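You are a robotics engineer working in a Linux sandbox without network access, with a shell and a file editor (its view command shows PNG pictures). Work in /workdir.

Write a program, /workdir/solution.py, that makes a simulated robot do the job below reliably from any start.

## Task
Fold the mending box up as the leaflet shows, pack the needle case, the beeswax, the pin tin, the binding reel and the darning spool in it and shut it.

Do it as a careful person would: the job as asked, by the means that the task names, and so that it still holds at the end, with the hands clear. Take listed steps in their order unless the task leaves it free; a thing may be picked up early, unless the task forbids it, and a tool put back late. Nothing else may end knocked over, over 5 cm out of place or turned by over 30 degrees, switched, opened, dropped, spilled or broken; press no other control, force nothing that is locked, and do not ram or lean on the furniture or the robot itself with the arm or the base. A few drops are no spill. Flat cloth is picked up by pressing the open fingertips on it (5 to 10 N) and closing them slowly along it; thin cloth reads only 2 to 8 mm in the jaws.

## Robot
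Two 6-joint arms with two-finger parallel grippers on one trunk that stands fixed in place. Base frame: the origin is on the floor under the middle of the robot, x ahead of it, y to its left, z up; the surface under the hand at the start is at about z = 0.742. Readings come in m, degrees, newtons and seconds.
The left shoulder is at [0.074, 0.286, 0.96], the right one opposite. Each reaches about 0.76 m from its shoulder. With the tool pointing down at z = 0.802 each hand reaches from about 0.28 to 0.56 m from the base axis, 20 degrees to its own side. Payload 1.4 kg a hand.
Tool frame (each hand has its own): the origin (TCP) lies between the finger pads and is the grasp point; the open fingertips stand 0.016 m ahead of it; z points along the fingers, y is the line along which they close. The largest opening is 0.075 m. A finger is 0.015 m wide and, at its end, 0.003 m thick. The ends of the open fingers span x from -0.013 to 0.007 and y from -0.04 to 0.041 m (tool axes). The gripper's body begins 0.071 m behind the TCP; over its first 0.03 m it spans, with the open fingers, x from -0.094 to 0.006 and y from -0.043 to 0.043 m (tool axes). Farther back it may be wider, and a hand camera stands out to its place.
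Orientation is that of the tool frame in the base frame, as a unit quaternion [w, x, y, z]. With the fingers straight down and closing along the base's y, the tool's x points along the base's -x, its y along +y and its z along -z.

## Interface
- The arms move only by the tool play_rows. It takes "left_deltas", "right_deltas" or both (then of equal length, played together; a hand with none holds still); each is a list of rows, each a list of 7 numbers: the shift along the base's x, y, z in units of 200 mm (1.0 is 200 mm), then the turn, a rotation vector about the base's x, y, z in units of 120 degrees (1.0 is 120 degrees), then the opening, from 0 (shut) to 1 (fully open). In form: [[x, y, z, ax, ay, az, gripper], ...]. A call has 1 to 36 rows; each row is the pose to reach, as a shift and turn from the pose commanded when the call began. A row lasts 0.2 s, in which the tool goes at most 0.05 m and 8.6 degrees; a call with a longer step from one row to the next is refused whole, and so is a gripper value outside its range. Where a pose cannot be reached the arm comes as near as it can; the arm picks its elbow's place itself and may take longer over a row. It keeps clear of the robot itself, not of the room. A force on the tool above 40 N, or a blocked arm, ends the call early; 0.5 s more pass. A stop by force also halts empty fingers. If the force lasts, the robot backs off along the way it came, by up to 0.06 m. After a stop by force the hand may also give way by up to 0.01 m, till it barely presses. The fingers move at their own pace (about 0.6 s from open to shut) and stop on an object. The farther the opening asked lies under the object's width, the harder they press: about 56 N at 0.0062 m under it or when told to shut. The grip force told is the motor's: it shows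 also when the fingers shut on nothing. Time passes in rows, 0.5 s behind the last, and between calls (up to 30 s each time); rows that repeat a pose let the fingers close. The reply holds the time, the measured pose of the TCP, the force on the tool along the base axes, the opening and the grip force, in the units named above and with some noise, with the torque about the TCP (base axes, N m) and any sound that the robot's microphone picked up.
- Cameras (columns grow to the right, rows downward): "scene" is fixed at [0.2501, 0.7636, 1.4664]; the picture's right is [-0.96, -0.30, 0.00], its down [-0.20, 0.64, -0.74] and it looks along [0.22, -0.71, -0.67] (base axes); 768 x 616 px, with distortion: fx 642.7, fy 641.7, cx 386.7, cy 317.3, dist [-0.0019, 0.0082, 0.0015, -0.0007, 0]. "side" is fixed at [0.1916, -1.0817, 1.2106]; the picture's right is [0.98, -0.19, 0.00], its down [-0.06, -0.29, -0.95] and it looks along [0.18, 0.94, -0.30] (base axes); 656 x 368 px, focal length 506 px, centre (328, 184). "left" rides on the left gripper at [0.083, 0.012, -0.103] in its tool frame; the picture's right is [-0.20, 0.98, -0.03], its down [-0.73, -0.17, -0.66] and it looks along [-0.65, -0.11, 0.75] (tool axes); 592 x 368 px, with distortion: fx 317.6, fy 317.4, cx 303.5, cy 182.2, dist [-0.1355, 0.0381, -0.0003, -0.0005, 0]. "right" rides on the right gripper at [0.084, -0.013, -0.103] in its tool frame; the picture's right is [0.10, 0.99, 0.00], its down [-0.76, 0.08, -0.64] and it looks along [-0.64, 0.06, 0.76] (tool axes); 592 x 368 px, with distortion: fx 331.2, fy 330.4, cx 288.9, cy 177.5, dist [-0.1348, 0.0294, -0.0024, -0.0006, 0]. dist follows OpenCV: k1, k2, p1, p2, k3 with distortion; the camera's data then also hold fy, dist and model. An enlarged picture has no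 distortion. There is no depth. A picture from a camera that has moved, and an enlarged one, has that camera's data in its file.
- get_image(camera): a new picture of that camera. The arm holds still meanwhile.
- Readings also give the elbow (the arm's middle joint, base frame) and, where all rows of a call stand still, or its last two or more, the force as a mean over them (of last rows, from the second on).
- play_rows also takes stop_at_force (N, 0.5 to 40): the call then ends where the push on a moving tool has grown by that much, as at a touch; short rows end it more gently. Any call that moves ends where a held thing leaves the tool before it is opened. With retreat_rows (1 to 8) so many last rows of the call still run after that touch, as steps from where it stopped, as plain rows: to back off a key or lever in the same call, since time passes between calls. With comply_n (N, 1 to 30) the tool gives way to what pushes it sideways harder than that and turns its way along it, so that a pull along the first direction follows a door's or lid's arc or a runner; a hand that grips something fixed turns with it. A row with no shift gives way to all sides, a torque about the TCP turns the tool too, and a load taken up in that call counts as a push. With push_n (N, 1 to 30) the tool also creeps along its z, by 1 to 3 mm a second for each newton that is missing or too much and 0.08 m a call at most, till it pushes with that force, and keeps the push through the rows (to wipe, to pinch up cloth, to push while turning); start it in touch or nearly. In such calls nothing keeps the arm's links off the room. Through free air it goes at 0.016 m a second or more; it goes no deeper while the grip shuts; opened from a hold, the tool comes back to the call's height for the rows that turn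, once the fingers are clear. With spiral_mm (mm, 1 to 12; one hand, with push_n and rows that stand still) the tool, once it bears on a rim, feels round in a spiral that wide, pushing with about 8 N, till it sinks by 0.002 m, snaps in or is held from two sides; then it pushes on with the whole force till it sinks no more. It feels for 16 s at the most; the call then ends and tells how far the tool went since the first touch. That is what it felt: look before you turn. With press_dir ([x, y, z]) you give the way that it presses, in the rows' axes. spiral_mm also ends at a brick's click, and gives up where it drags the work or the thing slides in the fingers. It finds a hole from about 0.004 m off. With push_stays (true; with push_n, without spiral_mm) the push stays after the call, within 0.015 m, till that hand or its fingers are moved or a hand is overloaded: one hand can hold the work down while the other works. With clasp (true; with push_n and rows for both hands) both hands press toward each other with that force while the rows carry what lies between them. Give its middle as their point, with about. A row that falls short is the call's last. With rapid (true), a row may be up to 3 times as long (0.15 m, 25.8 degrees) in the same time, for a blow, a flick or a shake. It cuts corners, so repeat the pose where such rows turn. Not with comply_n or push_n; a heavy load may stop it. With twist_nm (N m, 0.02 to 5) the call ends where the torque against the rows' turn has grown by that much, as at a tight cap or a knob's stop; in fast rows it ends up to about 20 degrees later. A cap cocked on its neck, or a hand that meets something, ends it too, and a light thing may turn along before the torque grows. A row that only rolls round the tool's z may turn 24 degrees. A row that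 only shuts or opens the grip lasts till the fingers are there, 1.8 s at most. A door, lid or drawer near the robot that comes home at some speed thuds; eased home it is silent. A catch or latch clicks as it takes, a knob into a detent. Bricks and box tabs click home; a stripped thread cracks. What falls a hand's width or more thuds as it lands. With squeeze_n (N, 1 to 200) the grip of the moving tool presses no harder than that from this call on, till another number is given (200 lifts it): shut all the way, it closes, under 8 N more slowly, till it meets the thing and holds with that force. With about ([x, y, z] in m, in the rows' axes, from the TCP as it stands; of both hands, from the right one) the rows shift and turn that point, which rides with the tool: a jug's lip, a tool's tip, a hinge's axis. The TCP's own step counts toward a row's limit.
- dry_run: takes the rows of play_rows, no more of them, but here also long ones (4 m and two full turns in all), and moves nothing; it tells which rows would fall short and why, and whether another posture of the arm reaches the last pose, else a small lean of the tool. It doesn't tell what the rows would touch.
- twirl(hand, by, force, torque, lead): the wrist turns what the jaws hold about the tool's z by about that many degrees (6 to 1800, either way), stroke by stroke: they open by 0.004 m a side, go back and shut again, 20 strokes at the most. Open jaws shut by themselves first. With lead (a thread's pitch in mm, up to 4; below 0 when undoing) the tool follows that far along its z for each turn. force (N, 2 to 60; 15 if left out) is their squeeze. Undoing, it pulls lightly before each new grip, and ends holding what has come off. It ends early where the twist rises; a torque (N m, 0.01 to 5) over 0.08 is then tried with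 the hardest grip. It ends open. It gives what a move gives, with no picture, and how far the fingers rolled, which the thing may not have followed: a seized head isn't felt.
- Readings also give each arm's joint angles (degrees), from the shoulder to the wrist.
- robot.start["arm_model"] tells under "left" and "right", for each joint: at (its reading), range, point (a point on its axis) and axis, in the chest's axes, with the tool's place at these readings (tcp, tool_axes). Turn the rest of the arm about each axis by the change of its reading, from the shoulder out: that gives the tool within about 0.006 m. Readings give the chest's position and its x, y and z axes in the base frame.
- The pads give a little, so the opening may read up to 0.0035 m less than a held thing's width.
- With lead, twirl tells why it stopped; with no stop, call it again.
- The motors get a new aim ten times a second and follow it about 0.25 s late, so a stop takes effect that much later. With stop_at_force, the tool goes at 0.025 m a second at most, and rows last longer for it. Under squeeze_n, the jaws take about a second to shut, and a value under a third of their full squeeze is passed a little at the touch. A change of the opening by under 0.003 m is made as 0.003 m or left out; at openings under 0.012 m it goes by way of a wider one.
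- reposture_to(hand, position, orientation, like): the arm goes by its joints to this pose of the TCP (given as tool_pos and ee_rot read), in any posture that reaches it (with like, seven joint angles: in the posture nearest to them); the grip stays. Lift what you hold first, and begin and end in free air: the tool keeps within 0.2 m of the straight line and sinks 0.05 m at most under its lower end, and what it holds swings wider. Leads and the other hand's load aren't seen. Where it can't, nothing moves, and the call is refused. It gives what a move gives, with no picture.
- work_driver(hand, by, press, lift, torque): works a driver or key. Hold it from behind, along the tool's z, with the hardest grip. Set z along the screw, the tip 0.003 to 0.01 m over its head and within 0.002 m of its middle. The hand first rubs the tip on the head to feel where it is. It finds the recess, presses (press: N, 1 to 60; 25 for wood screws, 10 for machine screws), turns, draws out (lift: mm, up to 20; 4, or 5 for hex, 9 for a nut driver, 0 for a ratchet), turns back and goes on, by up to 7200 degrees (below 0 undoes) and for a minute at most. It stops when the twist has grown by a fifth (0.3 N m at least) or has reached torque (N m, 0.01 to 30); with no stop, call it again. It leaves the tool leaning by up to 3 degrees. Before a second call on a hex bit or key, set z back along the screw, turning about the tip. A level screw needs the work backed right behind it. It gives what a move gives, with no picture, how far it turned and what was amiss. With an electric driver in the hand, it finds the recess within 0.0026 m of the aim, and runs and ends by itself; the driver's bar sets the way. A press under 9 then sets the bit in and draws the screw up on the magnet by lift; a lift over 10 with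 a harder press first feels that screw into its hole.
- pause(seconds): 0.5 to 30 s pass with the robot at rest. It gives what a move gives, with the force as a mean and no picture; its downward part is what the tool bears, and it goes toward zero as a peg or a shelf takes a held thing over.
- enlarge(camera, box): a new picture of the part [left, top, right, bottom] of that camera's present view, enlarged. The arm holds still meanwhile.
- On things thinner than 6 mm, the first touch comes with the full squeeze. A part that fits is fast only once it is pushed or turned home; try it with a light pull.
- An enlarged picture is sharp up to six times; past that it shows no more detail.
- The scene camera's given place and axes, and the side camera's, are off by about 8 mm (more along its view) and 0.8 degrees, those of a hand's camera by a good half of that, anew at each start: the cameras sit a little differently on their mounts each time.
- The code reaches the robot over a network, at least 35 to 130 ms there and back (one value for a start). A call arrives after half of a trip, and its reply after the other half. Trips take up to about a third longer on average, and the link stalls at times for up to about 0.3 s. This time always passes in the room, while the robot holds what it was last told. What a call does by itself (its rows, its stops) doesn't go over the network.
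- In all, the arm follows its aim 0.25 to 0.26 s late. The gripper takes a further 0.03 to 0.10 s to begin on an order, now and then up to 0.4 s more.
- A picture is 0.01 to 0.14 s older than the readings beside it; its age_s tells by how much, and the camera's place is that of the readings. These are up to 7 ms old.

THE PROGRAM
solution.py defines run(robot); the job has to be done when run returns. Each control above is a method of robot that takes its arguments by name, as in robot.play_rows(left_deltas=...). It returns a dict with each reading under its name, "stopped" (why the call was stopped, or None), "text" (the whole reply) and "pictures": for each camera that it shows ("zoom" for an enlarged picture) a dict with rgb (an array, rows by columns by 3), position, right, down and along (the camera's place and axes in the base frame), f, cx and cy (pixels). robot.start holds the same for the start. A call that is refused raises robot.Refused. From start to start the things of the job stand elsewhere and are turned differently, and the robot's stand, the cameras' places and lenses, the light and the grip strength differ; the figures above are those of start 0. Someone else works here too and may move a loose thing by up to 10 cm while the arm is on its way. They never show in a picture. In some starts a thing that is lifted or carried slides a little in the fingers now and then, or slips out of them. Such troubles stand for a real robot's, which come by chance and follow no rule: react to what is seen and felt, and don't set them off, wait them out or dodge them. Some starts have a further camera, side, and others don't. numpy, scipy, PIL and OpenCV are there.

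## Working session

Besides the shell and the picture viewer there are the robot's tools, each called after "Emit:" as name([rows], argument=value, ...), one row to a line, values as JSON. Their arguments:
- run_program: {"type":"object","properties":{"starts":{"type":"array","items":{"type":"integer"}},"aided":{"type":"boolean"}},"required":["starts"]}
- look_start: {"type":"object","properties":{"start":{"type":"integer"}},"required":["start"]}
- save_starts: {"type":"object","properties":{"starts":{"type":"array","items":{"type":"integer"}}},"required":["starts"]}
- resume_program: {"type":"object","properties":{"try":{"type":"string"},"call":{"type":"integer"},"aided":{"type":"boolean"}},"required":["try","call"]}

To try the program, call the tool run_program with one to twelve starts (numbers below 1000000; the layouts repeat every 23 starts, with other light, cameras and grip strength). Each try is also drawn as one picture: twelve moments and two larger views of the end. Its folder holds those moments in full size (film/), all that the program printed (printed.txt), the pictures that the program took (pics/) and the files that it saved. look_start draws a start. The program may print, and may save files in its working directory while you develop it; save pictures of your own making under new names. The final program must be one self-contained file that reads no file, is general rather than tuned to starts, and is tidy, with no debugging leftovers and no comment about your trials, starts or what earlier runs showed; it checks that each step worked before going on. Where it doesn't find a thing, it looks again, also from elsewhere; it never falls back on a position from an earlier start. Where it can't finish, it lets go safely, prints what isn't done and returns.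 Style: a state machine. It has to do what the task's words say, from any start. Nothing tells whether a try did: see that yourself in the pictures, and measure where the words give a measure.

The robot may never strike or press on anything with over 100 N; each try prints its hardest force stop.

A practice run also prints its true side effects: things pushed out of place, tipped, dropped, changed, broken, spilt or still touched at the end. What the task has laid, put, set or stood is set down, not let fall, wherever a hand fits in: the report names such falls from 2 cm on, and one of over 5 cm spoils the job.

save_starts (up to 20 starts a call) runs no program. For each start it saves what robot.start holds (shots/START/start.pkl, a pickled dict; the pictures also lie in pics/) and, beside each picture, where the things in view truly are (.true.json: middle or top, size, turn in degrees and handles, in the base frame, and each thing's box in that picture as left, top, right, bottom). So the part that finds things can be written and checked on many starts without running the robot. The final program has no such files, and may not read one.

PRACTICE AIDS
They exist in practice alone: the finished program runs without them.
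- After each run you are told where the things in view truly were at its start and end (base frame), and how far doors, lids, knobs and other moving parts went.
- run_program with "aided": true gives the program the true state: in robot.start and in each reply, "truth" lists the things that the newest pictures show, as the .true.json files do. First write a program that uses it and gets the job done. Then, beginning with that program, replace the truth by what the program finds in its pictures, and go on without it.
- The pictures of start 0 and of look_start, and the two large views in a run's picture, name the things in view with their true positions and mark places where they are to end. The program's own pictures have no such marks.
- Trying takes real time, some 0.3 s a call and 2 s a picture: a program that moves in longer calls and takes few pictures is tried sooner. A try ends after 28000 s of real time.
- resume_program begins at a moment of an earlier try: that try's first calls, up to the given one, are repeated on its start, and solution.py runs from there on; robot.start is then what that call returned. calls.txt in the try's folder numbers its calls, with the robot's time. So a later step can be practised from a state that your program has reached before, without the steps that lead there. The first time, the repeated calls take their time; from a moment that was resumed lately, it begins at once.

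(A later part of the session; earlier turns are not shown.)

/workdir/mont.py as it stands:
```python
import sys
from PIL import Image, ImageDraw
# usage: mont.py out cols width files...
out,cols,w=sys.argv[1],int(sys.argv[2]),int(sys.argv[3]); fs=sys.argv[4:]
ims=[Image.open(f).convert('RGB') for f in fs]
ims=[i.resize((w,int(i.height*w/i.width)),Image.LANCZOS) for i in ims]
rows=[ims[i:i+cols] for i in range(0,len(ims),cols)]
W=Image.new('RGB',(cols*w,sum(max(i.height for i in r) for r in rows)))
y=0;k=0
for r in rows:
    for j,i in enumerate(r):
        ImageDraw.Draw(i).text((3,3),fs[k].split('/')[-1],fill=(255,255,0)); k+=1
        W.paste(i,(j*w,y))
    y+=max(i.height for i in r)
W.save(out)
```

Emit:
run_program(starts=[348,349,350,351,352,353,354,355,356,357])

```text
start 348: the program ran to its end; ended at 1515 s after 853 calls; force stops 0; side effects: none; picture: runs/091_start348/film.png
truly, at the start (base frame, m): mending box middle [0.521, 0.168, 0.736], turned 2.0 degrees; needle case middle [0.527, -0.095, 0.752], turned 167.0 degrees; mending box inside top [0.521, 0.17, 0.737], turned 2.0 degrees; beeswax middle [0.573, -0.188, 0.754], turned -68.0 degrees; pin tin middle [0.375, -0.163, 0.754], turned -6.0 degrees; binding reel middle [0.472, -0.232, 0.753], turned 135.0 degrees; darning spool middle [0.439, -0.115, 0.759], turned -66.0 degrees; notions board middle [0.486, -0.16, 0.739], turned 91.0 degrees; mending box left front ear middle [0.412, 0.063, 0.736], turned to -0.0 degrees (shut 90.0, open 0.0); mending box left side middle [0.407, 0.164, 0.736], turned to 0.0 degrees (shut 90.0, open 0.0); mending box left back ear middle [0.404, 0.261, 0.736], turned to 0.0 degrees (shut 90.0, open 0.0); mending box inner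 wall middle [0.526, 0.021, 0.736], turned to 0.0 degrees (shut 90.0, open 0.0); mending box front wall middle [0.525, 0.07, 0.736], turned to -0.0 degrees (shut 90.0, open 0.0); mending box wall top middle [0.526, 0.045, 0.736], turned to -0.0 degrees (shut 90.0, open 0.0); mending box left lid wing middle [0.41, 0.358, 0.736], turned to 0.0 degrees (shut 90.0, open 0.0); mending box back wall middle [0.517, 0.266, 0.736], turned to -0.0 degrees (shut 90.0, open 0.0)
truly, at the end (base frame, m): mending box middle [0.416, 0.075, 0.736], turned 28.0 degrees; needle case middle [0.362, 0.082, 0.746], turned -152.0 degrees; mending box inside top [0.415, 0.076, 0.737], turned 28.0 degrees; beeswax middle [0.389, 0.031, 0.748], turned -152.0 degrees; binding reel middle [0.445, 0.126, 0.747], turned -92.0 degrees; darning spool middle [0.418, 0.079, 0.753], turned -37.0 degrees; mending box back wall middle [0.379, 0.143, 0.757], turned to 87.6 degrees (shut 90.0, open 0.0); mending box left back ear middle [0.322, 0.108, 0.757], turned to 90.2 degrees (shut 90.0, open 0.0)
truly, parts that move: mending box left front ear turns from 90 (shut) to 0 (open) degrees: -0 at the start, -18 to 154.1 on the way, 89.5 at the end; mending box left side turns from 90 (shut) to 0 (open) degrees: 0 at the start, 0 to 144.1 on the way, 88.6 at the end; mending box left back ear turns from 90 (shut) to 0 (open) degrees: 0 at the start, -14.9 to 159.6 on the way, 90.2 at the end; mending box inner wall turns from 90 (shut) to 0 (open) degrees: 0 at the start, -0.1 to 110.9 on the way, 98.4 at the end; mending box front wall turns from 90 (shut) to 0 (open) degrees: -0 at the start, -0 to 91.1 on the way, 89.4 at the end; mending box wall top turns from 90 (shut) to 0 (open) degrees: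 -0 at the start, -0 to 98.2 on the way, 81.1 at the end; mending box left lid wing turns from 90 (shut) to 0 (open) degrees: 0 at the start, 0 to 147 on the way, 87.4 at the end; mending box back wall turns from 90 (shut) to 0 (open) degrees: -0 at the start, -1.3 to 90.6 on the way, 87.6 at the end
The box is folded, packed and shut.

start 349: the program ran to its end; ended at 1598 s after 884 calls; force stops 0; side effects: none; picture: runs/091_start349/film.png
truly, at the start (base frame, m): mending box middle [0.367, 0.273, 0.735], turned 1.0 degrees; needle case middle [0.273, -0.091, 0.752], turned 73.0 degrees; mending box inside top [0.367, 0.275, 0.737], turned 1.0 degrees; beeswax middle [0.277, -0.023, 0.753], turned -98.0 degrees; pin tin middle [0.341, -0.011, 0.753], turned 164.0 degrees; binding reel middle [0.41, -0.056, 0.752], turned 134.0 degrees; darning spool middle [0.352, -0.092, 0.757], turned -117.0 degrees; notions board middle [0.332, -0.057, 0.738], turned -95.0 degrees; mending box front wall middle [0.369, 0.175, 0.735], turned to -0.0 degrees (shut 90.0, open 0.0); mending box left side middle [0.254, 0.272, 0.735], turned to 0.0 degrees (shut 90.0, open 0.0); mending box left front ear middle [0.256, 0.171, 0.735], turned to -0.0 degrees (shut 90.0, open 0.0); mending box wall top middle [0.369, 0.15, 0.735], turned to -0.0 degrees (shut 90.0, open 0.0); mending box inner wall middle [0.37, 0.126, 0.735], turned to 0.0 degrees (shut 90.0, open 0.0); mending box back wall middle [0.366, 0.372, 0.735], turned to -0.0 degrees (shut 90.0, open 0.0); mending box left back ear middle [0.253, 0.369, 0.735], turned to 0.0 degrees (shut 90.0, open 0.0); mending box right side middle [0.481, 0.275, 0.735], turned to 0.0 degrees (shut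 90.0, open 0.0)
truly, at the end (base frame, m): mending box middle [0.389, 0.319, 0.735], turned -155.0 degrees; needle case middle [0.361, 0.272, 0.745], turned -5.0 degrees; mending box inside top [0.39, 0.318, 0.737], turned -155.0 degrees; beeswax middle [0.445, 0.309, 0.746], turned 26.0 degrees; pin tin middle [0.42, 0.363, 0.747], turned -125.0 degrees; binding reel middle [0.388, 0.314, 0.746], turned 128.0 degrees; darning spool middle [0.334, 0.323, 0.751], turned -91.0 degrees; mending box right front ear middle [0.299, 0.358, 0.757], turned to 89.5 degrees (shut 90.0, open 0.0); mending box wall top middle [0.358, 0.386, 0.779], turned to 80.5 degrees (shut 90.0, open 0.0); mending box front wall middle [0.356, 0.389, 0.757], turned to 89.4 degrees (shut 90.0, open 0.0); mending box inner wall middle [0.359, 0.382, 0.758], turned to 98.4 degrees (shut 90.0, open 0.0); mending box lid flap middle [0.361, 0.378, 0.757], turned to 85.3 degrees (shut 90.0, open 0.0); mending box right side middle [0.307, 0.28, 0.757], turned to 89.4 degrees (shut 90.0, open 0.0); mending box right lid wing middle [0.312, 0.278, 0.76], turned to 88.2 degrees (shut 90.0, open 0.0); mending box lid middle [0.392, 0.313, 0.776], turned to 94.3 degrees (shut 90.0, open 0.0); mending box left front ear middle [0.416, 0.414, 0.757], turned to 89.5 degrees (shut 90.0, open 0.0)
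truly, parts that move: mending box front wall turns from 90 (shut) to 0 (open) degrees: -0 at the start, -0 to 90.9 on the way, 89.4 at the end; mending box left side turns from 90 (shut) to 0 (open) degrees: 0 at the start, -0.4 to 144.3 on the way, 89.4 at the end; mending box left front ear turns from 90 (shut) to 0 (open) degrees: -0 at the start, -18.6 to 157.5 on the way, 89.5 at the end; mending box wall top turns from 90 (shut) to 0 (open) degrees: -0 at the start, -0 to 97.8 on the way, 80.5 at the end; mending box inner wall turns from 90 (shut) to 0 (open) degrees: 0 at the start, 0 to 108.6 on the way, 98.4 at the end; mending box back wall turns from 90 (shut) to 0 (open) degrees: -0 at the start, -1.2 to 90.6 on the way, 87.2 at the end; mending box left back ear turns from 90 (shut) to 0 (open) degrees: 0 at the start, -15.7 to 150.9 on the way, 89.6 at the end; mending box right side turns from 90 (shut) to 0 (open) degrees: 0 at the start, -0.6 to 144.7 on the way, 89.4 at the end
The box is folded, packed and shut.

start 350: the program ran to its end; ended at 1602 s after 907 calls; force stops 0; side effects: none; picture: runs/091_start350/film.png
truly, at the start (base frame, m): mending box middle [0.474, 0.218, 0.745], turned 27.0 degrees; needle case middle [0.493, -0.106, 0.762], turned -141.0 degrees; mending box inside top [0.473, 0.219, 0.747], turned 27.0 degrees; beeswax middle [0.534, -0.01, 0.764], turned 18.0 degrees; pin tin middle [0.614, -0.088, 0.763], turned 70.0 degrees; binding reel middle [0.604, -0.171, 0.764], turned 165.0 degrees; darning spool middle [0.537, -0.165, 0.77], turned -41.0 degrees; mending box left side middle [0.374, 0.165, 0.745], turned to 0.0 degrees (shut 90.0, open 0.0); mending box left back ear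 middle [0.329, 0.252, 0.745], turned to 0.0 degrees (shut 90.0, open 0.0); mending box left front ear middle [0.42, 0.077, 0.745], turned to -0.0 degrees (shut 90.0, open 0.0); mending box left lid wing middle [0.293, 0.342, 0.745], turned to 0.0 degrees (shut 90.0, open 0.0); mending box back wall middle [0.429, 0.305, 0.745], turned to -0.0 degrees (shut 90.0, open 0.0); mending box front wall middle [0.519, 0.13, 0.745], turned to -0.0 degrees (shut 90.0, open 0.0); mending box wall top middle [0.531, 0.108, 0.745], turned to -0.0 degrees (shut 90.0, open 0.0); mending box inner wall middle [0.542, 0.087, 0.745], turned to 0.0 degrees (shut 90.0, open 0.0); mending box lid middle [0.386, 0.387, 0.745], turned to 0.0 degrees (shut 90.0, open 0.0)
truly, at the end (base frame, m): mending box middle [0.395, 0.114, 0.745], turned -141.0 degrees; needle case middle [0.45, 0.119, 0.755], turned -110.0 degrees; mending box inside top [0.396, 0.113, 0.747], turned -141.0 degrees; beeswax middle [0.417, 0.165, 0.757], turned 40.0 degrees; pin tin middle [0.395, 0.11, 0.757], turned 110.0 degrees; binding reel middle [0.38, 0.059, 0.758], turned -155.0 degrees; darning spool middle [0.344, 0.109, 0.763], turned -61.0 degrees; mending box wall top middle [0.349, 0.171, 0.789], turned to 80.1 degrees (shut 90.0, open 0.0); mending box left front ear middle [0.399, 0.212, 0.767], turned to 89.5 degrees (shut 90.0, open 0.0); mending box front wall middle [0.347, 0.174, 0.767], turned to 89.4 degrees (shut 90.0, open 0.0); mending box inner wall middle [0.351, 0.168, 0.769], turned to 98.8 degrees (shut 90.0, open 0.0); mending box lid flap middle [0.354, 0.165, 0.768], turned to 87.1 degrees (shut 90.0, open 0.0); mending box right front ear middle [0.299, 0.13, 0.767], turned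 to 89.5 degrees (shut 90.0, open 0.0)
truly, parts that move: mending box left side turns from 90 (shut) to 0 (open) degrees: 0 at the start, -0.5 to 144.7 on the way, 89.3 at the end; mending box left back ear turns from 90 (shut) to 0 (open) degrees: 0 at the start, -16.6 to 153.7 on the way, 89.4 at the end; mending box left front ear turns from 90 (shut) to 0 (open) degrees: -0 at the start, -8 to 154.9 on the way, 89.5 at the end; mending box left lid wing turns from 90 (shut) to 0 (open) degrees: 0 at the start, 0 to 148.2 on the way, 88.2 at the end; mending box back wall turns from 90 (shut) to 0 (open) degrees: -0 at the start, -1.1 to 90.6 on the way, 88.6 at the end; mending box front wall turns from 90 (shut) to 0 (open) degrees: -0 at the start, -0.1 to 90.8 on the way, 89.4 at the end; mending box wall top turns from 90 (shut) to 0 (open) degrees: -0 at the start, -0 to 98.3 on the way, 80.1 at the end; mending box inner wall turns from 90 (shut) to 0 (open) degrees: 0 at the start, 0 to 109.6 on the way, 98.8 at the end
The box is folded, packed and shut.

start 351: the program ran to its end; ended at 1529 s after 883 calls; force stops 0; side effects: none; picture: runs/091_start351/film.png
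truly, at the start (base frame, m): mending box middle [0.344, 0.243, 0.74], turned -102.0 degrees; needle case middle [0.4, -0.188, 0.756], turned -132.0 degrees; mending box inside top [0.346, 0.243, 0.742], turned -102.0 degrees; beeswax middle [0.408, -0.084, 0.757], turned 165.0 degrees; pin tin middle [0.487, -0.129, 0.758], turned 168.0 degrees; binding reel middle [0.539, -0.154, 0.758], turned -106.0 degrees; darning spool middle [0.471, -0.178, 0.763], turned -79.0 degrees; mending box right side middle [0.32, 0.133, 0.74], turned to 0.0 degrees (shut 90.0, open 0.0); notions board middle [0.458, -0.152, 0.743], turned -99.0 degrees; mending box right front ear middle [0.222, 0.154, 0.74], turned to -0.0 degrees (shut 90.0, open 0.0); mending box right back ear middle [0.416, 0.112, 0.74], turned to 0.0 degrees (shut 90.0, open 0.0); mending box front wall middle [0.248, 0.264, 0.74], turned to -0.0 degrees (shut 90.0, open 0.0); mending box back wall middle [0.44, 0.223, 0.74], turned to -0.0 degrees (shut 90.0, open 0.0); mending box wall top middle [0.224, 0.27, 0.74], turned to -0.0 degrees (shut 90.0, open 0.0); mending box inner wall middle [0.2, 0.275, 0.74], turned to 0.0 degrees (shut 90.0, open 0.0); mending box right lid wing middle [0.512, 0.101, 0.74], turned to 0.0 degrees (shut 90.0, open 0.0)
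truly, at the end (base frame, m): mending box middle [0.384, 0.209, 0.74], turned -141.0 degrees; needle case middle [0.443, 0.213, 0.75], turned -112.0 degrees; mending box inside top [0.385, 0.207, 0.742], turned -141.0 degrees; beeswax middle [0.403, 0.258, 0.752], turned -111.0 degrees; pin tin middle [0.367, 0.155, 0.752], turned -77.0 degrees; binding reel middle [0.385, 0.207, 0.752], turned -36.0 degrees; darning spool middle [0.332, 0.202, 0.757], turned -8.0 degrees; mending box wall top middle [0.338, 0.266, 0.784], turned to 84.1 degrees (shut 90.0, open 0.0); mending box front wall middle [0.336, 0.268, 0.762], turned to 89.3 degrees (shut 90.0, open 0.0); mending box inner wall middle [0.34, 0.263, 0.763], turned to 94.9 degrees (shut 90.0, open 0.0); mending box lid flap middle [0.343, 0.26, 0.762], turned to 86.4 degrees (shut 90.0, open 0.0); mending box right front ear middle [0.288, 0.225, 0.762], turned to 89.5 degrees (shut 90.0, open 0.0); mending box left front ear middle [0.388, 0.306, 0.762], turned to 89.5 degrees (shut 90.0, open 0.0); mending box lid middle [0.388, 0.204, 0.781], turned to 93.4 degrees (shut 90.0, open 0.0); mending box right lid wing middle [0.319, 0.151, 0.765], turned to 88.5 degrees (shut 90.0, open 0.0); mending box right side middle [0.313, 0.151, 0.762], turned to 89.3 degrees (shut 90.0, open 0.0)
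truly, parts that move: mending box right side turns from 90 (shut) to 0 (open) degrees: 0 at the start, -0.4 to 145.6 on the way, 89.3 at the end; mending box right front ear turns from 90 (shut) to 0 (open) degrees: -0 at the start, -21.8 to 151.8 on the way, 89.5 at the end; mending box right back ear turns from 90 (shut) to 0 (open) degrees: 0 at the start, -18.3 to 148.2 on the way, 89.4 at the end; mending box front wall turns from 90 (shut) to 0 (open) degrees: -0 at the start, -0 to 91.1 on the way, 89.3 at the end; mending box back wall turns from 90 (shut) to 0 (open) degrees: -0 at the start, -1 to 90.6 on the way, 88 at the end; mending box wall top turns from 90 (shut) to 0 (open) degrees: -0 at the start, -0 to 98.8 on the way, 84.1 at the end; mending box inner wall turns from 90 (shut) to 0 (open) degrees: 0 at the start, 0 to 109.1 on the way, 94.9 at the end; mending box right lid wing turns from 90 (shut) to 0 (open) degrees: 0 at the start, -0.1 to 148.6 on the way, 88.5 at the end
The box is folded, packed and shut.

start 352: the program ran to its end; ended at 1632 s after 926 calls; force stops 0; side effects: none; picture: runs/091_start352/film.png
truly, at the start (base frame, m): mending box middle [0.267, 0.282, 0.731], turned -81.0 degrees; needle case middle [0.397, -0.044, 0.748], turned -69.0 degrees; mending box inside top [0.268, 0.282, 0.733], turned -81.0 degrees; beeswax middle [0.364, 0.012, 0.749], turned 110.0 degrees; pin tin middle [0.454, 0.055, 0.749], turned -2.0 degrees; binding reel middle [0.54, 0.003, 0.749], turned -17.0 degrees; darning spool middle [0.476, -0.018, 0.755], turned -37.0 degrees; notions board middle [0.456, -0.008, 0.735], turned -73.0 degrees; mending box right side middle [0.284, 0.17, 0.731], turned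 to 0.0 degrees (shut 90.0, open 0.0); mending box right back ear middle [0.381, 0.186, 0.731], turned to 0.0 degrees (shut 90.0, open 0.0); mending box back wall middle [0.364, 0.297, 0.731], turned to 0.0 degrees (shut 90.0, open 0.0); mending box right lid wing middle [0.474, 0.21, 0.731], turned to 0.0 degrees (shut 90.0, open 0.0); mending box right front ear middle [0.185, 0.155, 0.731], turned to -0.0 degrees (shut 90.0, open 0.0); mending box lid middle [0.456, 0.311, 0.731], turned to 0.0 degrees (shut 90.0, open 0.0); mending box front wall middle [0.17, 0.267, 0.731], turned to -0.0 degrees (shut 90.0, open 0.0); mending box wall top middle [0.145, 0.263, 0.731], turned to -0.0 degrees (shut 90.0, open 0.0)
truly, at the end (base frame, m): mending box middle [0.404, 0.282, 0.731], turned -146.0 degrees; needle case middle [0.457, 0.28, 0.741], turned -115.0 degrees; mending box inside top [0.405, 0.281, 0.733], turned -146.0 degrees; beeswax middle [0.383, 0.227, 0.743], turned -145.0 degrees; pin tin middle [0.351, 0.278, 0.743], turned 63.0 degrees; binding reel middle [0.402, 0.279, 0.742], turned 2.0 degrees; darning spool middle [0.426, 0.328, 0.749], turned -77.0 degrees; mending box wall top middle [0.363, 0.343, 0.775], turned to 81.0 degrees (shut 90.0, open 0.0); mending box front wall middle [0.361, 0.346, 0.753], turned to 89.4 degrees (shut 90.0, open 0.0); mending box inner wall middle [0.365, 0.34, 0.754], turned to 97.9 degrees (shut 90.0, open 0.0); mending box lid flap middle [0.367, 0.337, 0.754], turned to 86.9 degrees (shut 90.0, open 0.0); mending box left front ear middle [0.417, 0.379, 0.753], turned to 89.5 degrees (shut 90.0, open 0.0); mending box lid middle [0.407, 0.277, 0.773], turned to 93.0 degrees (shut 90.0, open 0.0); mending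 box right lid wing middle [0.334, 0.23, 0.757], turned to 88.9 degrees (shut 90.0, open 0.0); mending box right side middle [0.328, 0.231, 0.753], turned to 89.2 degrees (shut 90.0, open 0.0); mending box left lid wing middle [0.479, 0.328, 0.757], turned to 88.4 degrees (shut 90.0, open 0.0)
truly, parts that move: mending box right side turns from 90 (shut) to 0 (open) degrees: 0 at the start, -0.4 to 144.8 on the way, 89.2 at the end; mending box right back ear turns from 90 (shut) to 0 (open) degrees: 0 at the start, -17.5 to 147.6 on the way, 89.4 at the end; mending box back wall turns from 90 (shut) to 0 (open) degrees: 0 at the start, -1.1 to 90.6 on the way, 88.3 at the end; mending box right lid wing turns from 90 (shut) to 0 (open) degrees: 0 at the start, 0 to 149.3 on the way, 88.9 at the end; mending box right front ear turns from 90 (shut) to 0 (open) degrees: -0 at the start, -7.9 to 159.1 on the way, 89.5 at the end; mending box lid turns from 90 (shut) to 0 (open) degrees: 0 at the start, -1.3 to 93 on the way, 93 at the end; mending box front wall turns from 90 (shut) to 0 (open) degrees: -0 at the start, -0.2 to 90.9 on the way, 89.4 at the end; mending box wall top turns from 90 (shut) to 0 (open) degrees: -0 at the start, -0 to 98.3 on the way, 81 at the end
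The box is folded, packed and shut.

start 353: the program ran to its end; ended at 1597 s after 960 calls; force stops 0; side effects: none; picture: runs/091_start353/film.png
truly, at the start (base frame, m): mending box middle [0.408, 0.129, 0.736], turned -64.0 degrees; needle case middle [0.535, -0.249, 0.753], turned -27.0 degrees; mending box inside top [0.409, 0.13, 0.737], turned -64.0 degrees; beeswax middle [0.44, -0.25, 0.754], turned -24.0 degrees; pin tin middle [0.453, -0.158, 0.754], turned -81.0 degrees; binding reel middle [0.528, -0.1, 0.753], turned -142.0 degrees; darning spool middle [0.55, -0.164, 0.759], turned -143.0 degrees; mending box inner wall middle [0.275, 0.065, 0.736], turned to -0.0 degrees (shut 90.0, open 0.0); mending box wall top middle [0.297, 0.075, 0.736], turned to -0.0 degrees (shut 90.0, open 0.0); mending box front wall middle [0.319, 0.086, 0.736], turned to -0.0 degrees (shut 90.0, open 0.0); mending box right front ear middle [0.367, -0.016, 0.736], turned to -0.0 degrees (shut 90.0, open 0.0); mending box left front ear middle [0.268, 0.187, 0.736], turned to -0.0 degrees (shut 90.0, open 0.0); notions board middle [0.505, -0.184, 0.739], turned -21.0 degrees; mending box right side middle [0.457, 0.027, 0.736], turned to 0.0 degrees (shut 90.0, open 0.0); mending box left side middle [0.358, 0.231, 0.736], turned to 0.0 degrees (shut 90.0, open 0.0); mending box back wall middle [0.496, 0.172, 0.736], turned to -0.0 degrees (shut 90.0, open 0.0)
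truly, at the end (base frame, m): mending box middle [0.39, 0.167, 0.736], turned -144.0 degrees; mending box inside top [0.391, 0.166, 0.737], turned -144.0 degrees; binding reel middle [0.383, 0.169, 0.747], turned -141.0 degrees; darning spool middle [0.332, 0.164, 0.753], turned 166.0 degrees; mending box wall top middle [0.346, 0.226, 0.779], turned to 84.0 degrees (shut 90.0, open 0.0); mending box front wall middle [0.344, 0.229, 0.757], turned to 89.3 degrees (shut 90.0, open 0.0); mending box inner wall middle [0.348, 0.223, 0.758], turned to 95.0 degrees (shut 90.0, open 0.0); mending box left front ear middle [0.398, 0.264, 0.757], turned to 89.5 degrees (shut 90.0, open 0.0); mending box lid flap middle [0.351, 0.22, 0.756], turned to 84.5 degrees (shut 90.0, open 0.0); mending box right front ear middle [0.294, 0.188, 0.757], turned to 89.5 degrees (shut 90.0, open 0.0); mending box lid middle [0.394, 0.161, 0.776], turned to 95.1 degrees (shut 90.0, open 0.0); mending box left side middle [0.464, 0.221, 0.757], turned to 89.6 degrees (shut 90.0, open 0.0); mending box left lid wing middle [0.463, 0.215, 0.759], turned to 88.1 degrees (shut 90.0, open 0.0); mending box right side middle [0.316, 0.113, 0.757], turned to 89.6 degrees (shut 90.0, open 0.0); mending box right lid wing middle [0.322, 0.112, 0.759], turned to 88.4 degrees (shut 90.0, open 0.0)
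truly, parts that move: mending box inner wall turns from 90 (shut) to 0 (open) degrees: -0 at the start, -0 to 108.2 on the way, 95 at the end; mending box wall top turns from 90 (shut) to 0 (open) degrees: -0 at the start, -0 to 98.3 on the way, 84 at the end; mending box front wall turns from 90 (shut) to 0 (open) degrees: -0 at the start, -0 to 91 on the way, 89.3 at the end; mending box right front ear turns from 90 (shut) to 0 (open) degrees: -0 at the start, -7.6 to 150.3 on the way, 89.5 at the end; mending box left front ear turns from 90 (shut) to 0 (open) degrees: -0 at the start, -20.6 to 158.1 on the way, 89.5 at the end; mending box right side turns from 90 (shut) to 0 (open) degrees: 0 at the start, 0 to 144.5 on the way, 89.6 at the end; mending box left side turns from 90 (shut) to 0 (open) degrees: 0 at the start, 0 to 145.1 on the way, 89.6 at the end; mending box back wall turns from 90 (shut) to 0 (open) degrees: -0 at the start, -1.2 to 90.6 on the way, 87.2 at the end
The box is folded, packed and shut.

start 354: the program ran to its end; ended at 1501 s after 875 calls; force stops 0; side effects: none; picture: runs/091_start354/film.png
truly, at the start (base frame, m): mending box middle [0.411, 0.292, 0.735], turned 23.0 degrees; needle case middle [0.473, -0.258, 0.752], turned -101.0 degrees; mending box inside top [0.41, 0.294, 0.736], turned 23.0 degrees; beeswax middle [0.405, -0.215, 0.752], turned 174.0 degrees; pin tin middle [0.515, -0.092, 0.752], turned 23.0 degrees; binding reel middle [0.43, -0.17, 0.752], turned -26.0 degrees; darning spool middle [0.522, -0.192, 0.756], turned -88.0 degrees; mending box left front ear middle [0.346, 0.155, 0.735], turned to -0.0 degrees (shut 90.0, open 0.0); mending box left side middle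 [0.307, 0.247, 0.735], turned to 0.0 degrees (shut 90.0, open 0.0); mending box front wall middle [0.449, 0.202, 0.735], turned to -0.0 degrees (shut 90.0, open 0.0); mending box wall top middle [0.459, 0.179, 0.735], turned to -0.0 degrees (shut 90.0, open 0.0); mending box inner wall middle [0.469, 0.156, 0.735], turned to 0.0 degrees (shut 90.0, open 0.0); mending box left back ear middle [0.268, 0.337, 0.735], turned to 0.0 degrees (shut 90.0, open 0.0); mending box back wall middle [0.372, 0.382, 0.735], turned to -0.0 degrees (shut 90.0, open 0.0); mending box right front ear middle [0.554, 0.244, 0.735], turned to -0.0 degrees (shut 90.0, open 0.0); mending box right side middle [0.515, 0.337, 0.735], turned to 0.0 degrees (shut 90.0, open 0.0)
truly, at the end (base frame, m): mending box middle [0.348, 0.082, 0.735], turned -15.0 degrees; mending box inside top [0.348, 0.084, 0.736], turned -15.0 degrees; beeswax middle [0.31, 0.125, 0.747], turned 15.0 degrees; mending box left back ear middle [0.301, 0.17, 0.757], turned to 90.3 degrees (shut 90.0, open 0.0); mending box back wall middle [0.368, 0.157, 0.757], turned to 87.7 degrees (shut 90.0, open 0.0); mending box left lid wing middle [0.264, 0.109, 0.76], turned to 87.4 degrees (shut 90.0, open 0.0); mending box left side middle [0.259, 0.106, 0.757], turned to 89.4 degrees (shut 90.0, open 0.0); mending box lid middle [0.349, 0.089, 0.776], turned to 93.8 degrees (shut 90.0, open 0.0)
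truly, parts that move: mending box left front ear turns from 90 (shut) to 0 (open) degrees: -0 at the start, -18.2 to 149.1 on the way, 89.5 at the end; mending box left side turns from 90 (shut) to 0 (open) degrees: 0 at the start, -0.2 to 144.2 on the way, 89.4 at the end; mending box front wall turns from 90 (shut) to 0 (open) degrees: -0 at the start, -0.5 to 90.7 on the way, 89.4 at the end; mending box wall top turns from 90 (shut) to 0 (open) degrees: -0 at the start, -0 to 97.9 on the way, 80.9 at the end; mending box inner wall turns from 90 (shut) to 0 (open) degrees: 0 at the start, 0 to 109.5 on the way, 98.2 at the end; mending box left back ear turns from 90 (shut) to 0 (open) degrees: 0 at the start, -15.7 to 154.2 on the way, 90.3 at the end; mending box back wall turns from 90 (shut) to 0 (open) degrees: -0 at the start, -1.2 to 90.6 on the way, 87.7 at the end; mending box right front ear turns from 90 (shut) to 0 (open) degrees: -0 at the start, -8.2 to 153.1 on the way, 89.5 at the end
The box is folded, packed and shut.

start 355: the program ran to its end; ended at 1584 s after 864 calls; force stops 0; side effects: none; picture: runs/091_start355/film.png
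truly, at the start (base frame, m): mending box middle [0.317, 0.232, 0.734], turned -84.0 degrees; needle case middle [0.552, -0.022, 0.751], turned -51.0 degrees; mending box inside top [0.319, 0.232, 0.736], turned -84.0 degrees; beeswax middle [0.541, -0.077, 0.752], turned -2.0 degrees; pin tin middle [0.478, -0.106, 0.752], turned -105.0 degrees; binding reel middle [0.379, -0.046, 0.751], turned -17.0 degrees; darning spool middle [0.479, 0.012, 0.757], turned -45.0 degrees; mending box right side middle [0.33, 0.12, 0.734], turned to 0.0 degrees (shut 90.0, open 0.0); mending box right front ear middle [0.23, 0.109, 0.734], turned to -0.0 degrees (shut 90.0, open 0.0); mending box front wall middle [0.219, 0.221, 0.734], turned to -0.0 degrees (shut 90.0, open 0.0); mending box wall top middle [0.195, 0.218, 0.734], turned to -0.0 degrees (shut 90.0, open 0.0); mending box right back ear middle [0.426, 0.131, 0.734], turned to 0.0 degrees (shut 90.0, open 0.0); mending box inner wall middle [0.17, 0.216, 0.734], turned to -0.0 degrees (shut 90.0, open 0.0); mending box back wall middle [0.415, 0.243, 0.734], turned to -0.0 degrees (shut 90.0, open 0.0); mending box left side middle [0.304, 0.345, 0.734], turned to 0.0 degrees (shut 90.0, open 0.0); mending box left front ear middle [0.205, 0.333, 0.734], turned to -0.0 degrees (shut 90.0, open 0.0)
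truly, at the end (base frame, m): mending box middle [0.348, 0.194, 0.734], turned -155.0 degrees; needle case middle [0.349, 0.19, 0.745], turned 25.0 degrees; mending box inside top [0.348, 0.193, 0.736], turned -155.0 degrees; beeswax middle [0.404, 0.185, 0.746], turned -96.0 degrees; pin tin middle [0.319, 0.147, 0.745], turned 114.0 degrees; binding reel middle [0.377, 0.236, 0.745], turned 38.0 degrees; darning spool middle [0.295, 0.2, 0.751], turned -65.0 degrees; mending box wall top middle [0.317, 0.261, 0.778], turned to 85.4 degrees (shut 90.0, open 0.0); mending box right front ear middle [0.258, 0.234, 0.756], turned to 89.5 degrees (shut 90.0, open 0.0); mending box front wall middle [0.316, 0.264, 0.756], turned to 89.3 degrees (shut 90.0, open 0.0); mending box inner wall middle [0.319, 0.258, 0.757], turned to 93.6 degrees (shut 90.0, open 0.0); mending box lid flap middle [0.321, 0.254, 0.756], turned to 85.1 degrees (shut 90.0, open 0.0); mending box left front ear middle [0.376, 0.288, 0.756], turned to 89.5 degrees (shut 90.0, open 0.0); mending box lid middle [0.351, 0.188, 0.775], turned to 94.4 degrees (shut 90.0, open 0.0); mending box right side middle [0.264, 0.156, 0.756], turned to 89.4 degrees (shut 90.0, open 0.0); mending box right lid wing middle [0.27, 0.154, 0.759], turned to 88.1 degrees (shut 90.0, open 0.0)
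truly, parts that move: mending box right side turns from 90 (shut) to 0 (open) degrees: 0 at the start, 0 to 144.6 on the way, 89.4 at the end; mending box right front ear turns from 90 (shut) to 0 (open) degrees: -0 at the start, -7.7 to 151.5 on the way, 89.5 at the end; mending box front wall turns from 90 (shut) to 0 (open) degrees: -0 at the start, -0.4 to 90.7 on the way, 89.3 at the end; mending box wall top turns from 90 (shut) to 0 (open) degrees: -0 at the start, -0 to 98.6 on the way, 85.4 at the end; mending box right back ear turns from 90 (shut) to 0 (open) degrees: 0 at the start, -16.5 to 152.2 on the way, 89.4 at the end; mending box inner wall turns from 90 (shut) to 0 (open) degrees: -0 at the start, -0 to 109.4 on the way, 93.6 at the end; mending box back wall turns from 90 (shut) to 0 (open) degrees: -0 at the start, -1.1 to 90.6 on the way, 87.2 at the end; mending box left side turns from 90 (shut) to 0 (open) degrees: 0 at the start, 0 to 145.6 on the way, 89.4 at the end
The box is folded, packed and shut.

start 356: the program ran to its end; ended at 1610 s after 900 calls; force stops 0; side effects: none; picture: runs/091_start356/film.png
truly, at the start (base frame, m): mending box middle [0.456, 0.195, 0.739], turned 23.0 degrees; needle case middle [0.401, -0.169, 0.756], turned -127.0 degrees; mending box inside top [0.456, 0.197, 0.741], turned 23.0 degrees; beeswax middle [0.445, -0.09, 0.756], turned -89.0 degrees; pin tin middle [0.504, -0.153, 0.757], turned 37.0 degrees; binding reel middle [0.549, -0.236, 0.756], turned -59.0 degrees; darning spool middle [0.472, -0.214, 0.762], turned 128.0 degrees; mending box left side middle [0.352, 0.151, 0.739], turned to 0.0 degrees (shut 90.0, open 0.0); mending box left front ear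 middle [0.391, 0.059, 0.739], turned to -0.0 degrees (shut 90.0, open 0.0); mending box left back ear middle [0.314, 0.241, 0.739], turned to 0.0 degrees (shut 90.0, open 0.0); mending box front wall middle [0.495, 0.105, 0.739], turned to -0.0 degrees (shut 90.0, open 0.0); mending box back wall middle [0.418, 0.286, 0.739], turned to -0.0 degrees (shut 90.0, open 0.0); mending box wall top middle [0.504, 0.082, 0.739], turned to -0.0 degrees (shut 90.0, open 0.0); mending box left lid wing middle [0.286, 0.334, 0.739], turned to 0.0 degrees (shut 90.0, open 0.0); mending box inner wall middle [0.514, 0.059, 0.739], turned to 0.0 degrees (shut 90.0, open 0.0); mending box lid middle [0.382, 0.371, 0.739], turned to 0.0 degrees (shut 90.0, open 0.0)
truly, at the end (base frame, m): mending box middle [0.385, 0.192, 0.739], turned -137.0 degrees; needle case middle [0.444, 0.197, 0.75], turned -107.0 degrees; mending box inside top [0.386, 0.19, 0.741], turned -137.0 degrees; beeswax middle [0.374, 0.137, 0.751], turned 43.0 degrees; pin tin middle [0.333, 0.178, 0.752], turned 80.0 degrees; binding reel middle [0.387, 0.189, 0.751], turned 121.0 degrees; darning spool middle [0.404, 0.245, 0.757], turned 66.0 degrees; mending box wall top middle [0.335, 0.245, 0.783], turned to 86.3 degrees (shut 90.0, open 0.0); mending box front wall middle [0.332, 0.247, 0.761], turned to 89.3 degrees (shut 90.0, open 0.0); mending box left front ear middle [0.382, 0.289, 0.761], turned to 89.5 degrees (shut 90.0, open 0.0); mending box inner wall middle [0.337, 0.242, 0.762], turned to 92.7 degrees (shut 90.0, open 0.0); mending box lid flap middle [0.34, 0.239, 0.761], turned to 85.1 degrees (shut 90.0, open 0.0); mending box right front ear middle [0.288, 0.201, 0.761], turned to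 89.5 degrees (shut 90.0, open 0.0); mending box lid middle [0.39, 0.186, 0.78], turned to 94.4 degrees (shut 90.0, open 0.0); mending box left side middle [0.452, 0.254, 0.761], turned to 89.4 degrees (shut 90.0, open 0.0); mending box left lid wing middle [0.452, 0.248, 0.764], turned to 88.1 degrees (shut 90.0, open 0.0)
truly, parts that move: mending box left side turns from 90 (shut) to 0 (open) degrees: 0 at the start, -0.3 to 144.1 on the way, 89.4 at the end; mending box left front ear turns from 90 (shut) to 0 (open) degrees: -0 at the start, -18.1 to 156.8 on the way, 89.5 at the end; mending box left back ear turns from 90 (shut) to 0 (open) degrees: 0 at the start, -14.9 to 151.7 on the way, 89.4 at the end; mending box front wall turns from 90 (shut) to 0 (open) degrees: -0 at the start, -0 to 91 on the way, 89.3 at the end; mending box back wall turns from 90 (shut) to 0 (open) degrees: -0 at the start, -1.2 to 90.6 on the way, 87.2 at the end; mending box wall top turns from 90 (shut) to 0 (open) degrees: -0 at the start, -0 to 98.3 on the way, 86.3 at the end; mending box left lid wing turns from 90 (shut) to 0 (open) degrees: 0 at the start, 0 to 148.4 on the way, 88.1 at the end; mending box inner wall turns from 90 (shut) to 0 (open) degrees: 0 at the start, 0 to 109.3 on the way, 92.7 at the end
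The box is folded, packed and shut.

start 357: the program ran to its end; ended at 1682 s after 963 calls; force stops 0; side effects: none; picture: runs/091_start357/film.png
truly, at the start (base frame, m): mending box middle [0.426, 0.171, 0.733], turned 3.0 degrees; needle case middle [0.516, -0.272, 0.751], turned -38.0 degrees; mending box inside top [0.426, 0.172, 0.735], turned 3.0 degrees; beeswax middle [0.582, -0.306, 0.751], turned -44.0 degrees; pin tin middle [0.568, -0.16, 0.752], turned -144.0 degrees; binding reel middle [0.49, -0.198, 0.751], turned -115.0 degrees; darning spool middle [0.578, -0.217, 0.757], turned -13.0 degrees; mending box left front ear middle [0.318, 0.065, 0.733], turned to -0.0 degrees (shut 90.0, open 0.0); mending box left side middle [0.313, 0.166, 0.733], turned to 0.0 degrees (shut 90.0, open 0.0); mending box front wall middle [0.43, 0.073, 0.733], turned to -0.0 degrees (shut 90.0, open 0.0); mending box wall top middle [0.432, 0.048, 0.733], turned to -0.0 degrees (shut 90.0, open 0.0); mending box inner wall middle [0.433, 0.023, 0.733], turned to 0.0 degrees (shut 90.0, open 0.0); mending box left back ear middle [0.309, 0.263, 0.733], turned to 0.0 degrees (shut 90.0, open 0.0); mending box back wall middle [0.422, 0.269, 0.733], turned to -0.0 degrees (shut 90.0, open 0.0); mending box right front ear middle [0.543, 0.076, 0.733], turned to -0.0 degrees (shut 90.0, open 0.0); mending box right side middle [0.539, 0.176, 0.733], turned to 0.0 degrees (shut 90.0, open 0.0)
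truly, at the end (base frame, m): mending box middle [0.412, 0.046, 0.733], turned -146.0 degrees; needle case middle [0.468, 0.046, 0.745], turned 94.0 degrees; mending box inside top [0.413, 0.045, 0.735], turned -146.0 degrees; beeswax middle [0.359, 0.041, 0.745], turned 34.0 degrees; pin tin middle [0.414, 0.045, 0.745], turned 130.0 degrees; binding reel middle [0.394, -0.006, 0.744], turned -96.0 degrees; darning spool middle [0.434, 0.093, 0.751], turned 111.0 degrees; mending box right back ear middle [0.397, -0.052, 0.755], turned to 89.8 degrees (shut 90.0, open 0.0); mending box right lid wing middle [0.342, -0.007, 0.758], turned to 87.5 degrees (shut 90.0, open 0.0); mending box right side middle [0.336, -0.005, 0.755], turned to 89.5 degrees (shut 90.0, open 0.0); mending box back wall middle [0.456, -0.018, 0.755], turned to 87.3 degrees (shut 90.0, open 0.0); mending box lid middle [0.416, 0.041, 0.774], turned to 94.6 degrees (shut 90.0, open 0.0); mending box right front ear middle [0.318, 0.071, 0.755], turned to 89.5 degrees (shut 90.0, open 0.0); notions board middle [0.553, -0.228, 0.737], turned -8.0 degrees; mending box wall top middle [0.371, 0.107, 0.777], turned to 81.1 degrees (shut 90.0, open 0.0)
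truly, parts that move: mending box left front ear turns from 90 (shut) to 0 (open) degrees: -0 at the start, -5.1 to 156.3 on the way, 89.5 at the end; mending box left side turns from 90 (shut) to 0 (open) degrees: 0 at the start, -0.4 to 143.5 on the way, 89.5 at the end; mending box front wall turns from 90 (shut) to 0 (open) degrees: -0 at the start, -0.8 to 91 on the way, 89.4 at the end; mending box wall top turns from 90 (shut) to 0 (open) degrees: -0 at the start, -0 to 98 on the way, 81.1 at the end; mending box inner wall turns from 90 (shut) to 0 (open) degrees: 0 at the start, 0 to 110.7 on the way, 97.8 at the end; mending box left back ear turns from 90 (shut) to 0 (open) degrees: 0 at the start, -13.4 to 147.9 on the way, 89.7 at the end; mending box back wall turns from 90 (shut) to 0 (open) degrees: -0 at the start, -1.1 to 90.6 on the way, 87.3 at the end; mending box right front ear turns from 90 (shut) to 0 (open) degrees: -0 at the start, -19.4 to 152 on the way, 89.5 at the end
The box is folded, packed and shut.
```

```bash
cd /workdir && cmp solution.py solution_090.py && echo same && ls -d runs/091_start* && python3 mont.py /tmp/m.png 4 450 runs/091_start*/film/11_*.png
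```

```text
same
runs/091_start348
runs/091_start349
runs/091_start350
runs/091_start351
runs/091_start352
runs/091_start353
runs/091_start354
runs/091_start355
runs/091_start356
runs/091_start357
```

View /tmp/m.png

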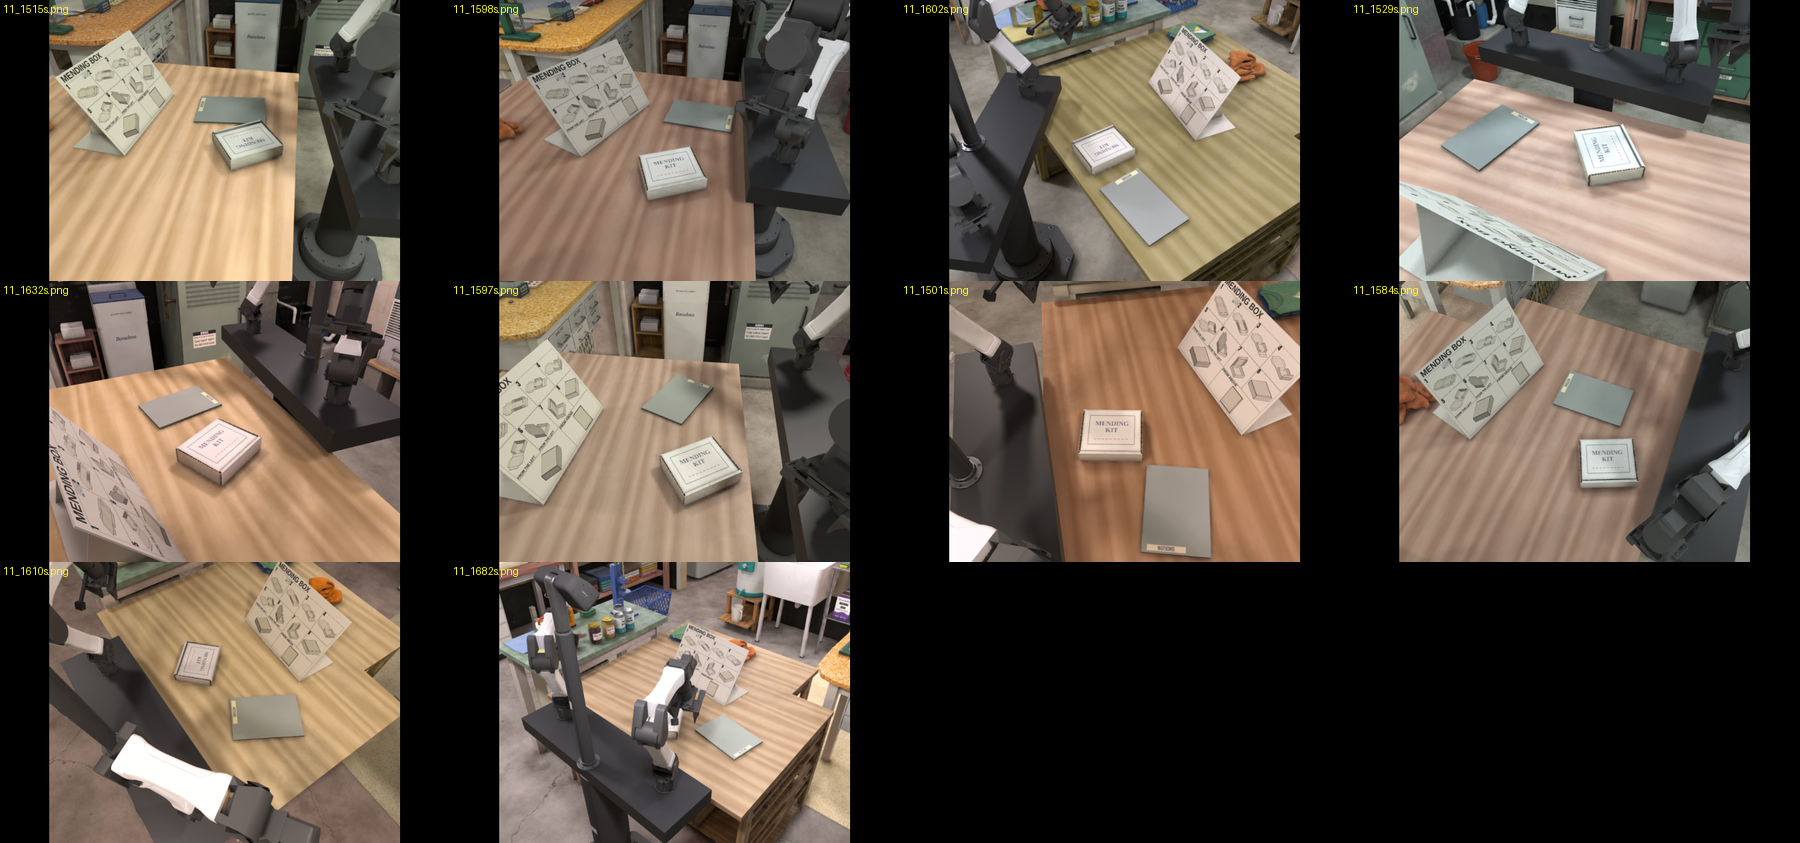

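```bash
cd /workdir && ls runs/091_start357 runs/091_start357/film; ls runs/091_start357/pics | tail -12; tail -8 runs/091_start357/printed.txt
```

```text
runs/091_start357:
calls.txt
film
film.png
pics
printed.txt
solution.py

runs/091_start357/film:
00_0s.png
01_37s.png
02_93s.png
03_154s.png
04_240s.png
05_381s.png
06_596s.png
07_745s.png
08_917s.png
09_1137s.png
10_1406s.png
11_1682s.png
973_zoom.json
973_zoom.png
974_zoom.json
974_zoom.png
975_left.json
975_left.png
977_zoom.json
977_zoom.png
978_zoom.json
978_zoom.png
979_left.json
979_left.png
The box is folded, packed and shut.
```

View /workdir/runs/091_start357/film.png

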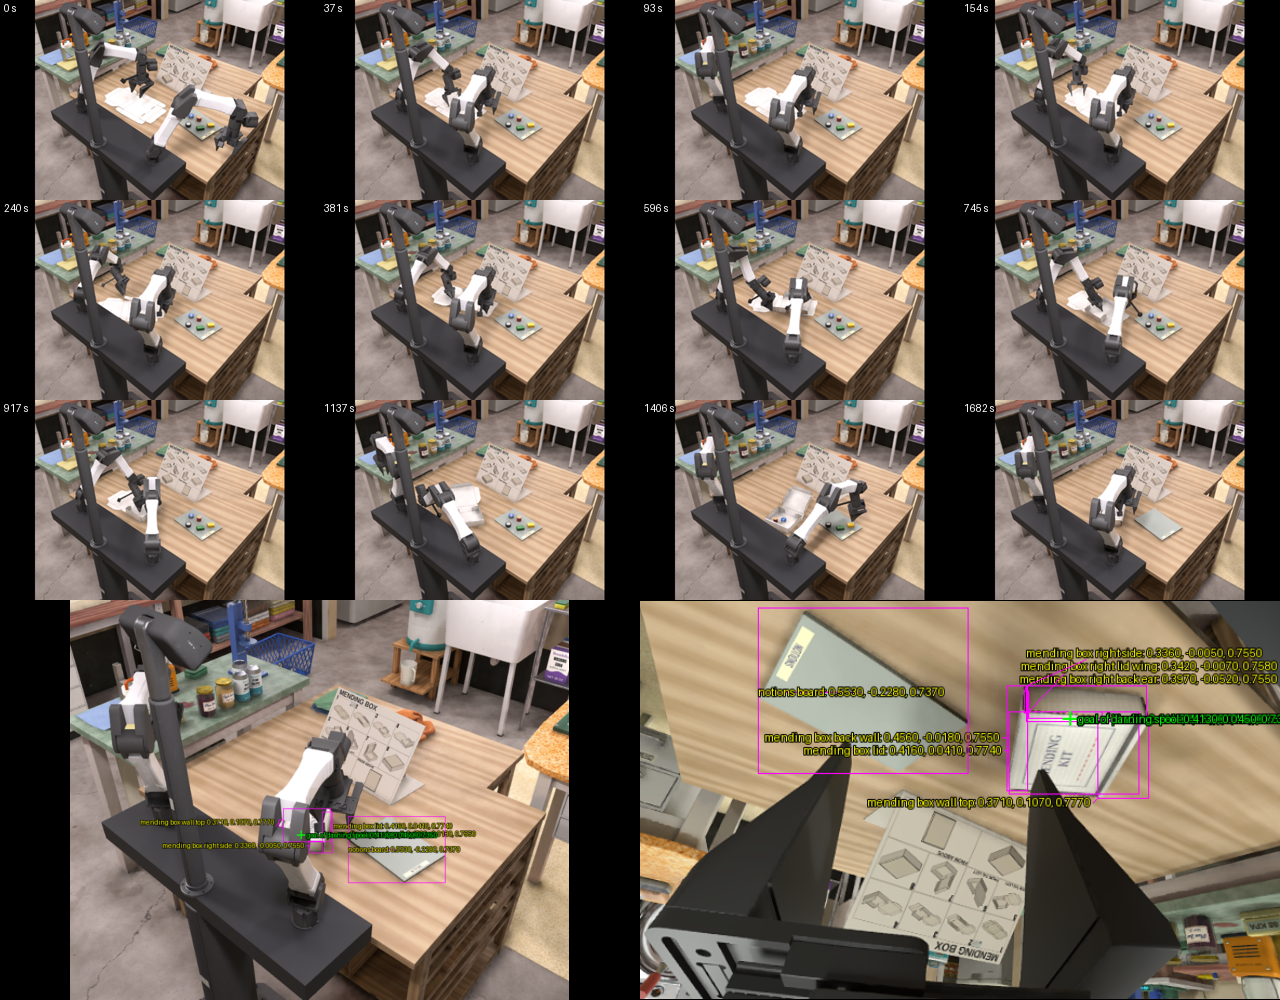

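```bash
cd /workdir && python3 mont.py /tmp/m2.png 3 590 runs/091_start357/pics/97[3-9]_*.png
```

```text
(no output)
```

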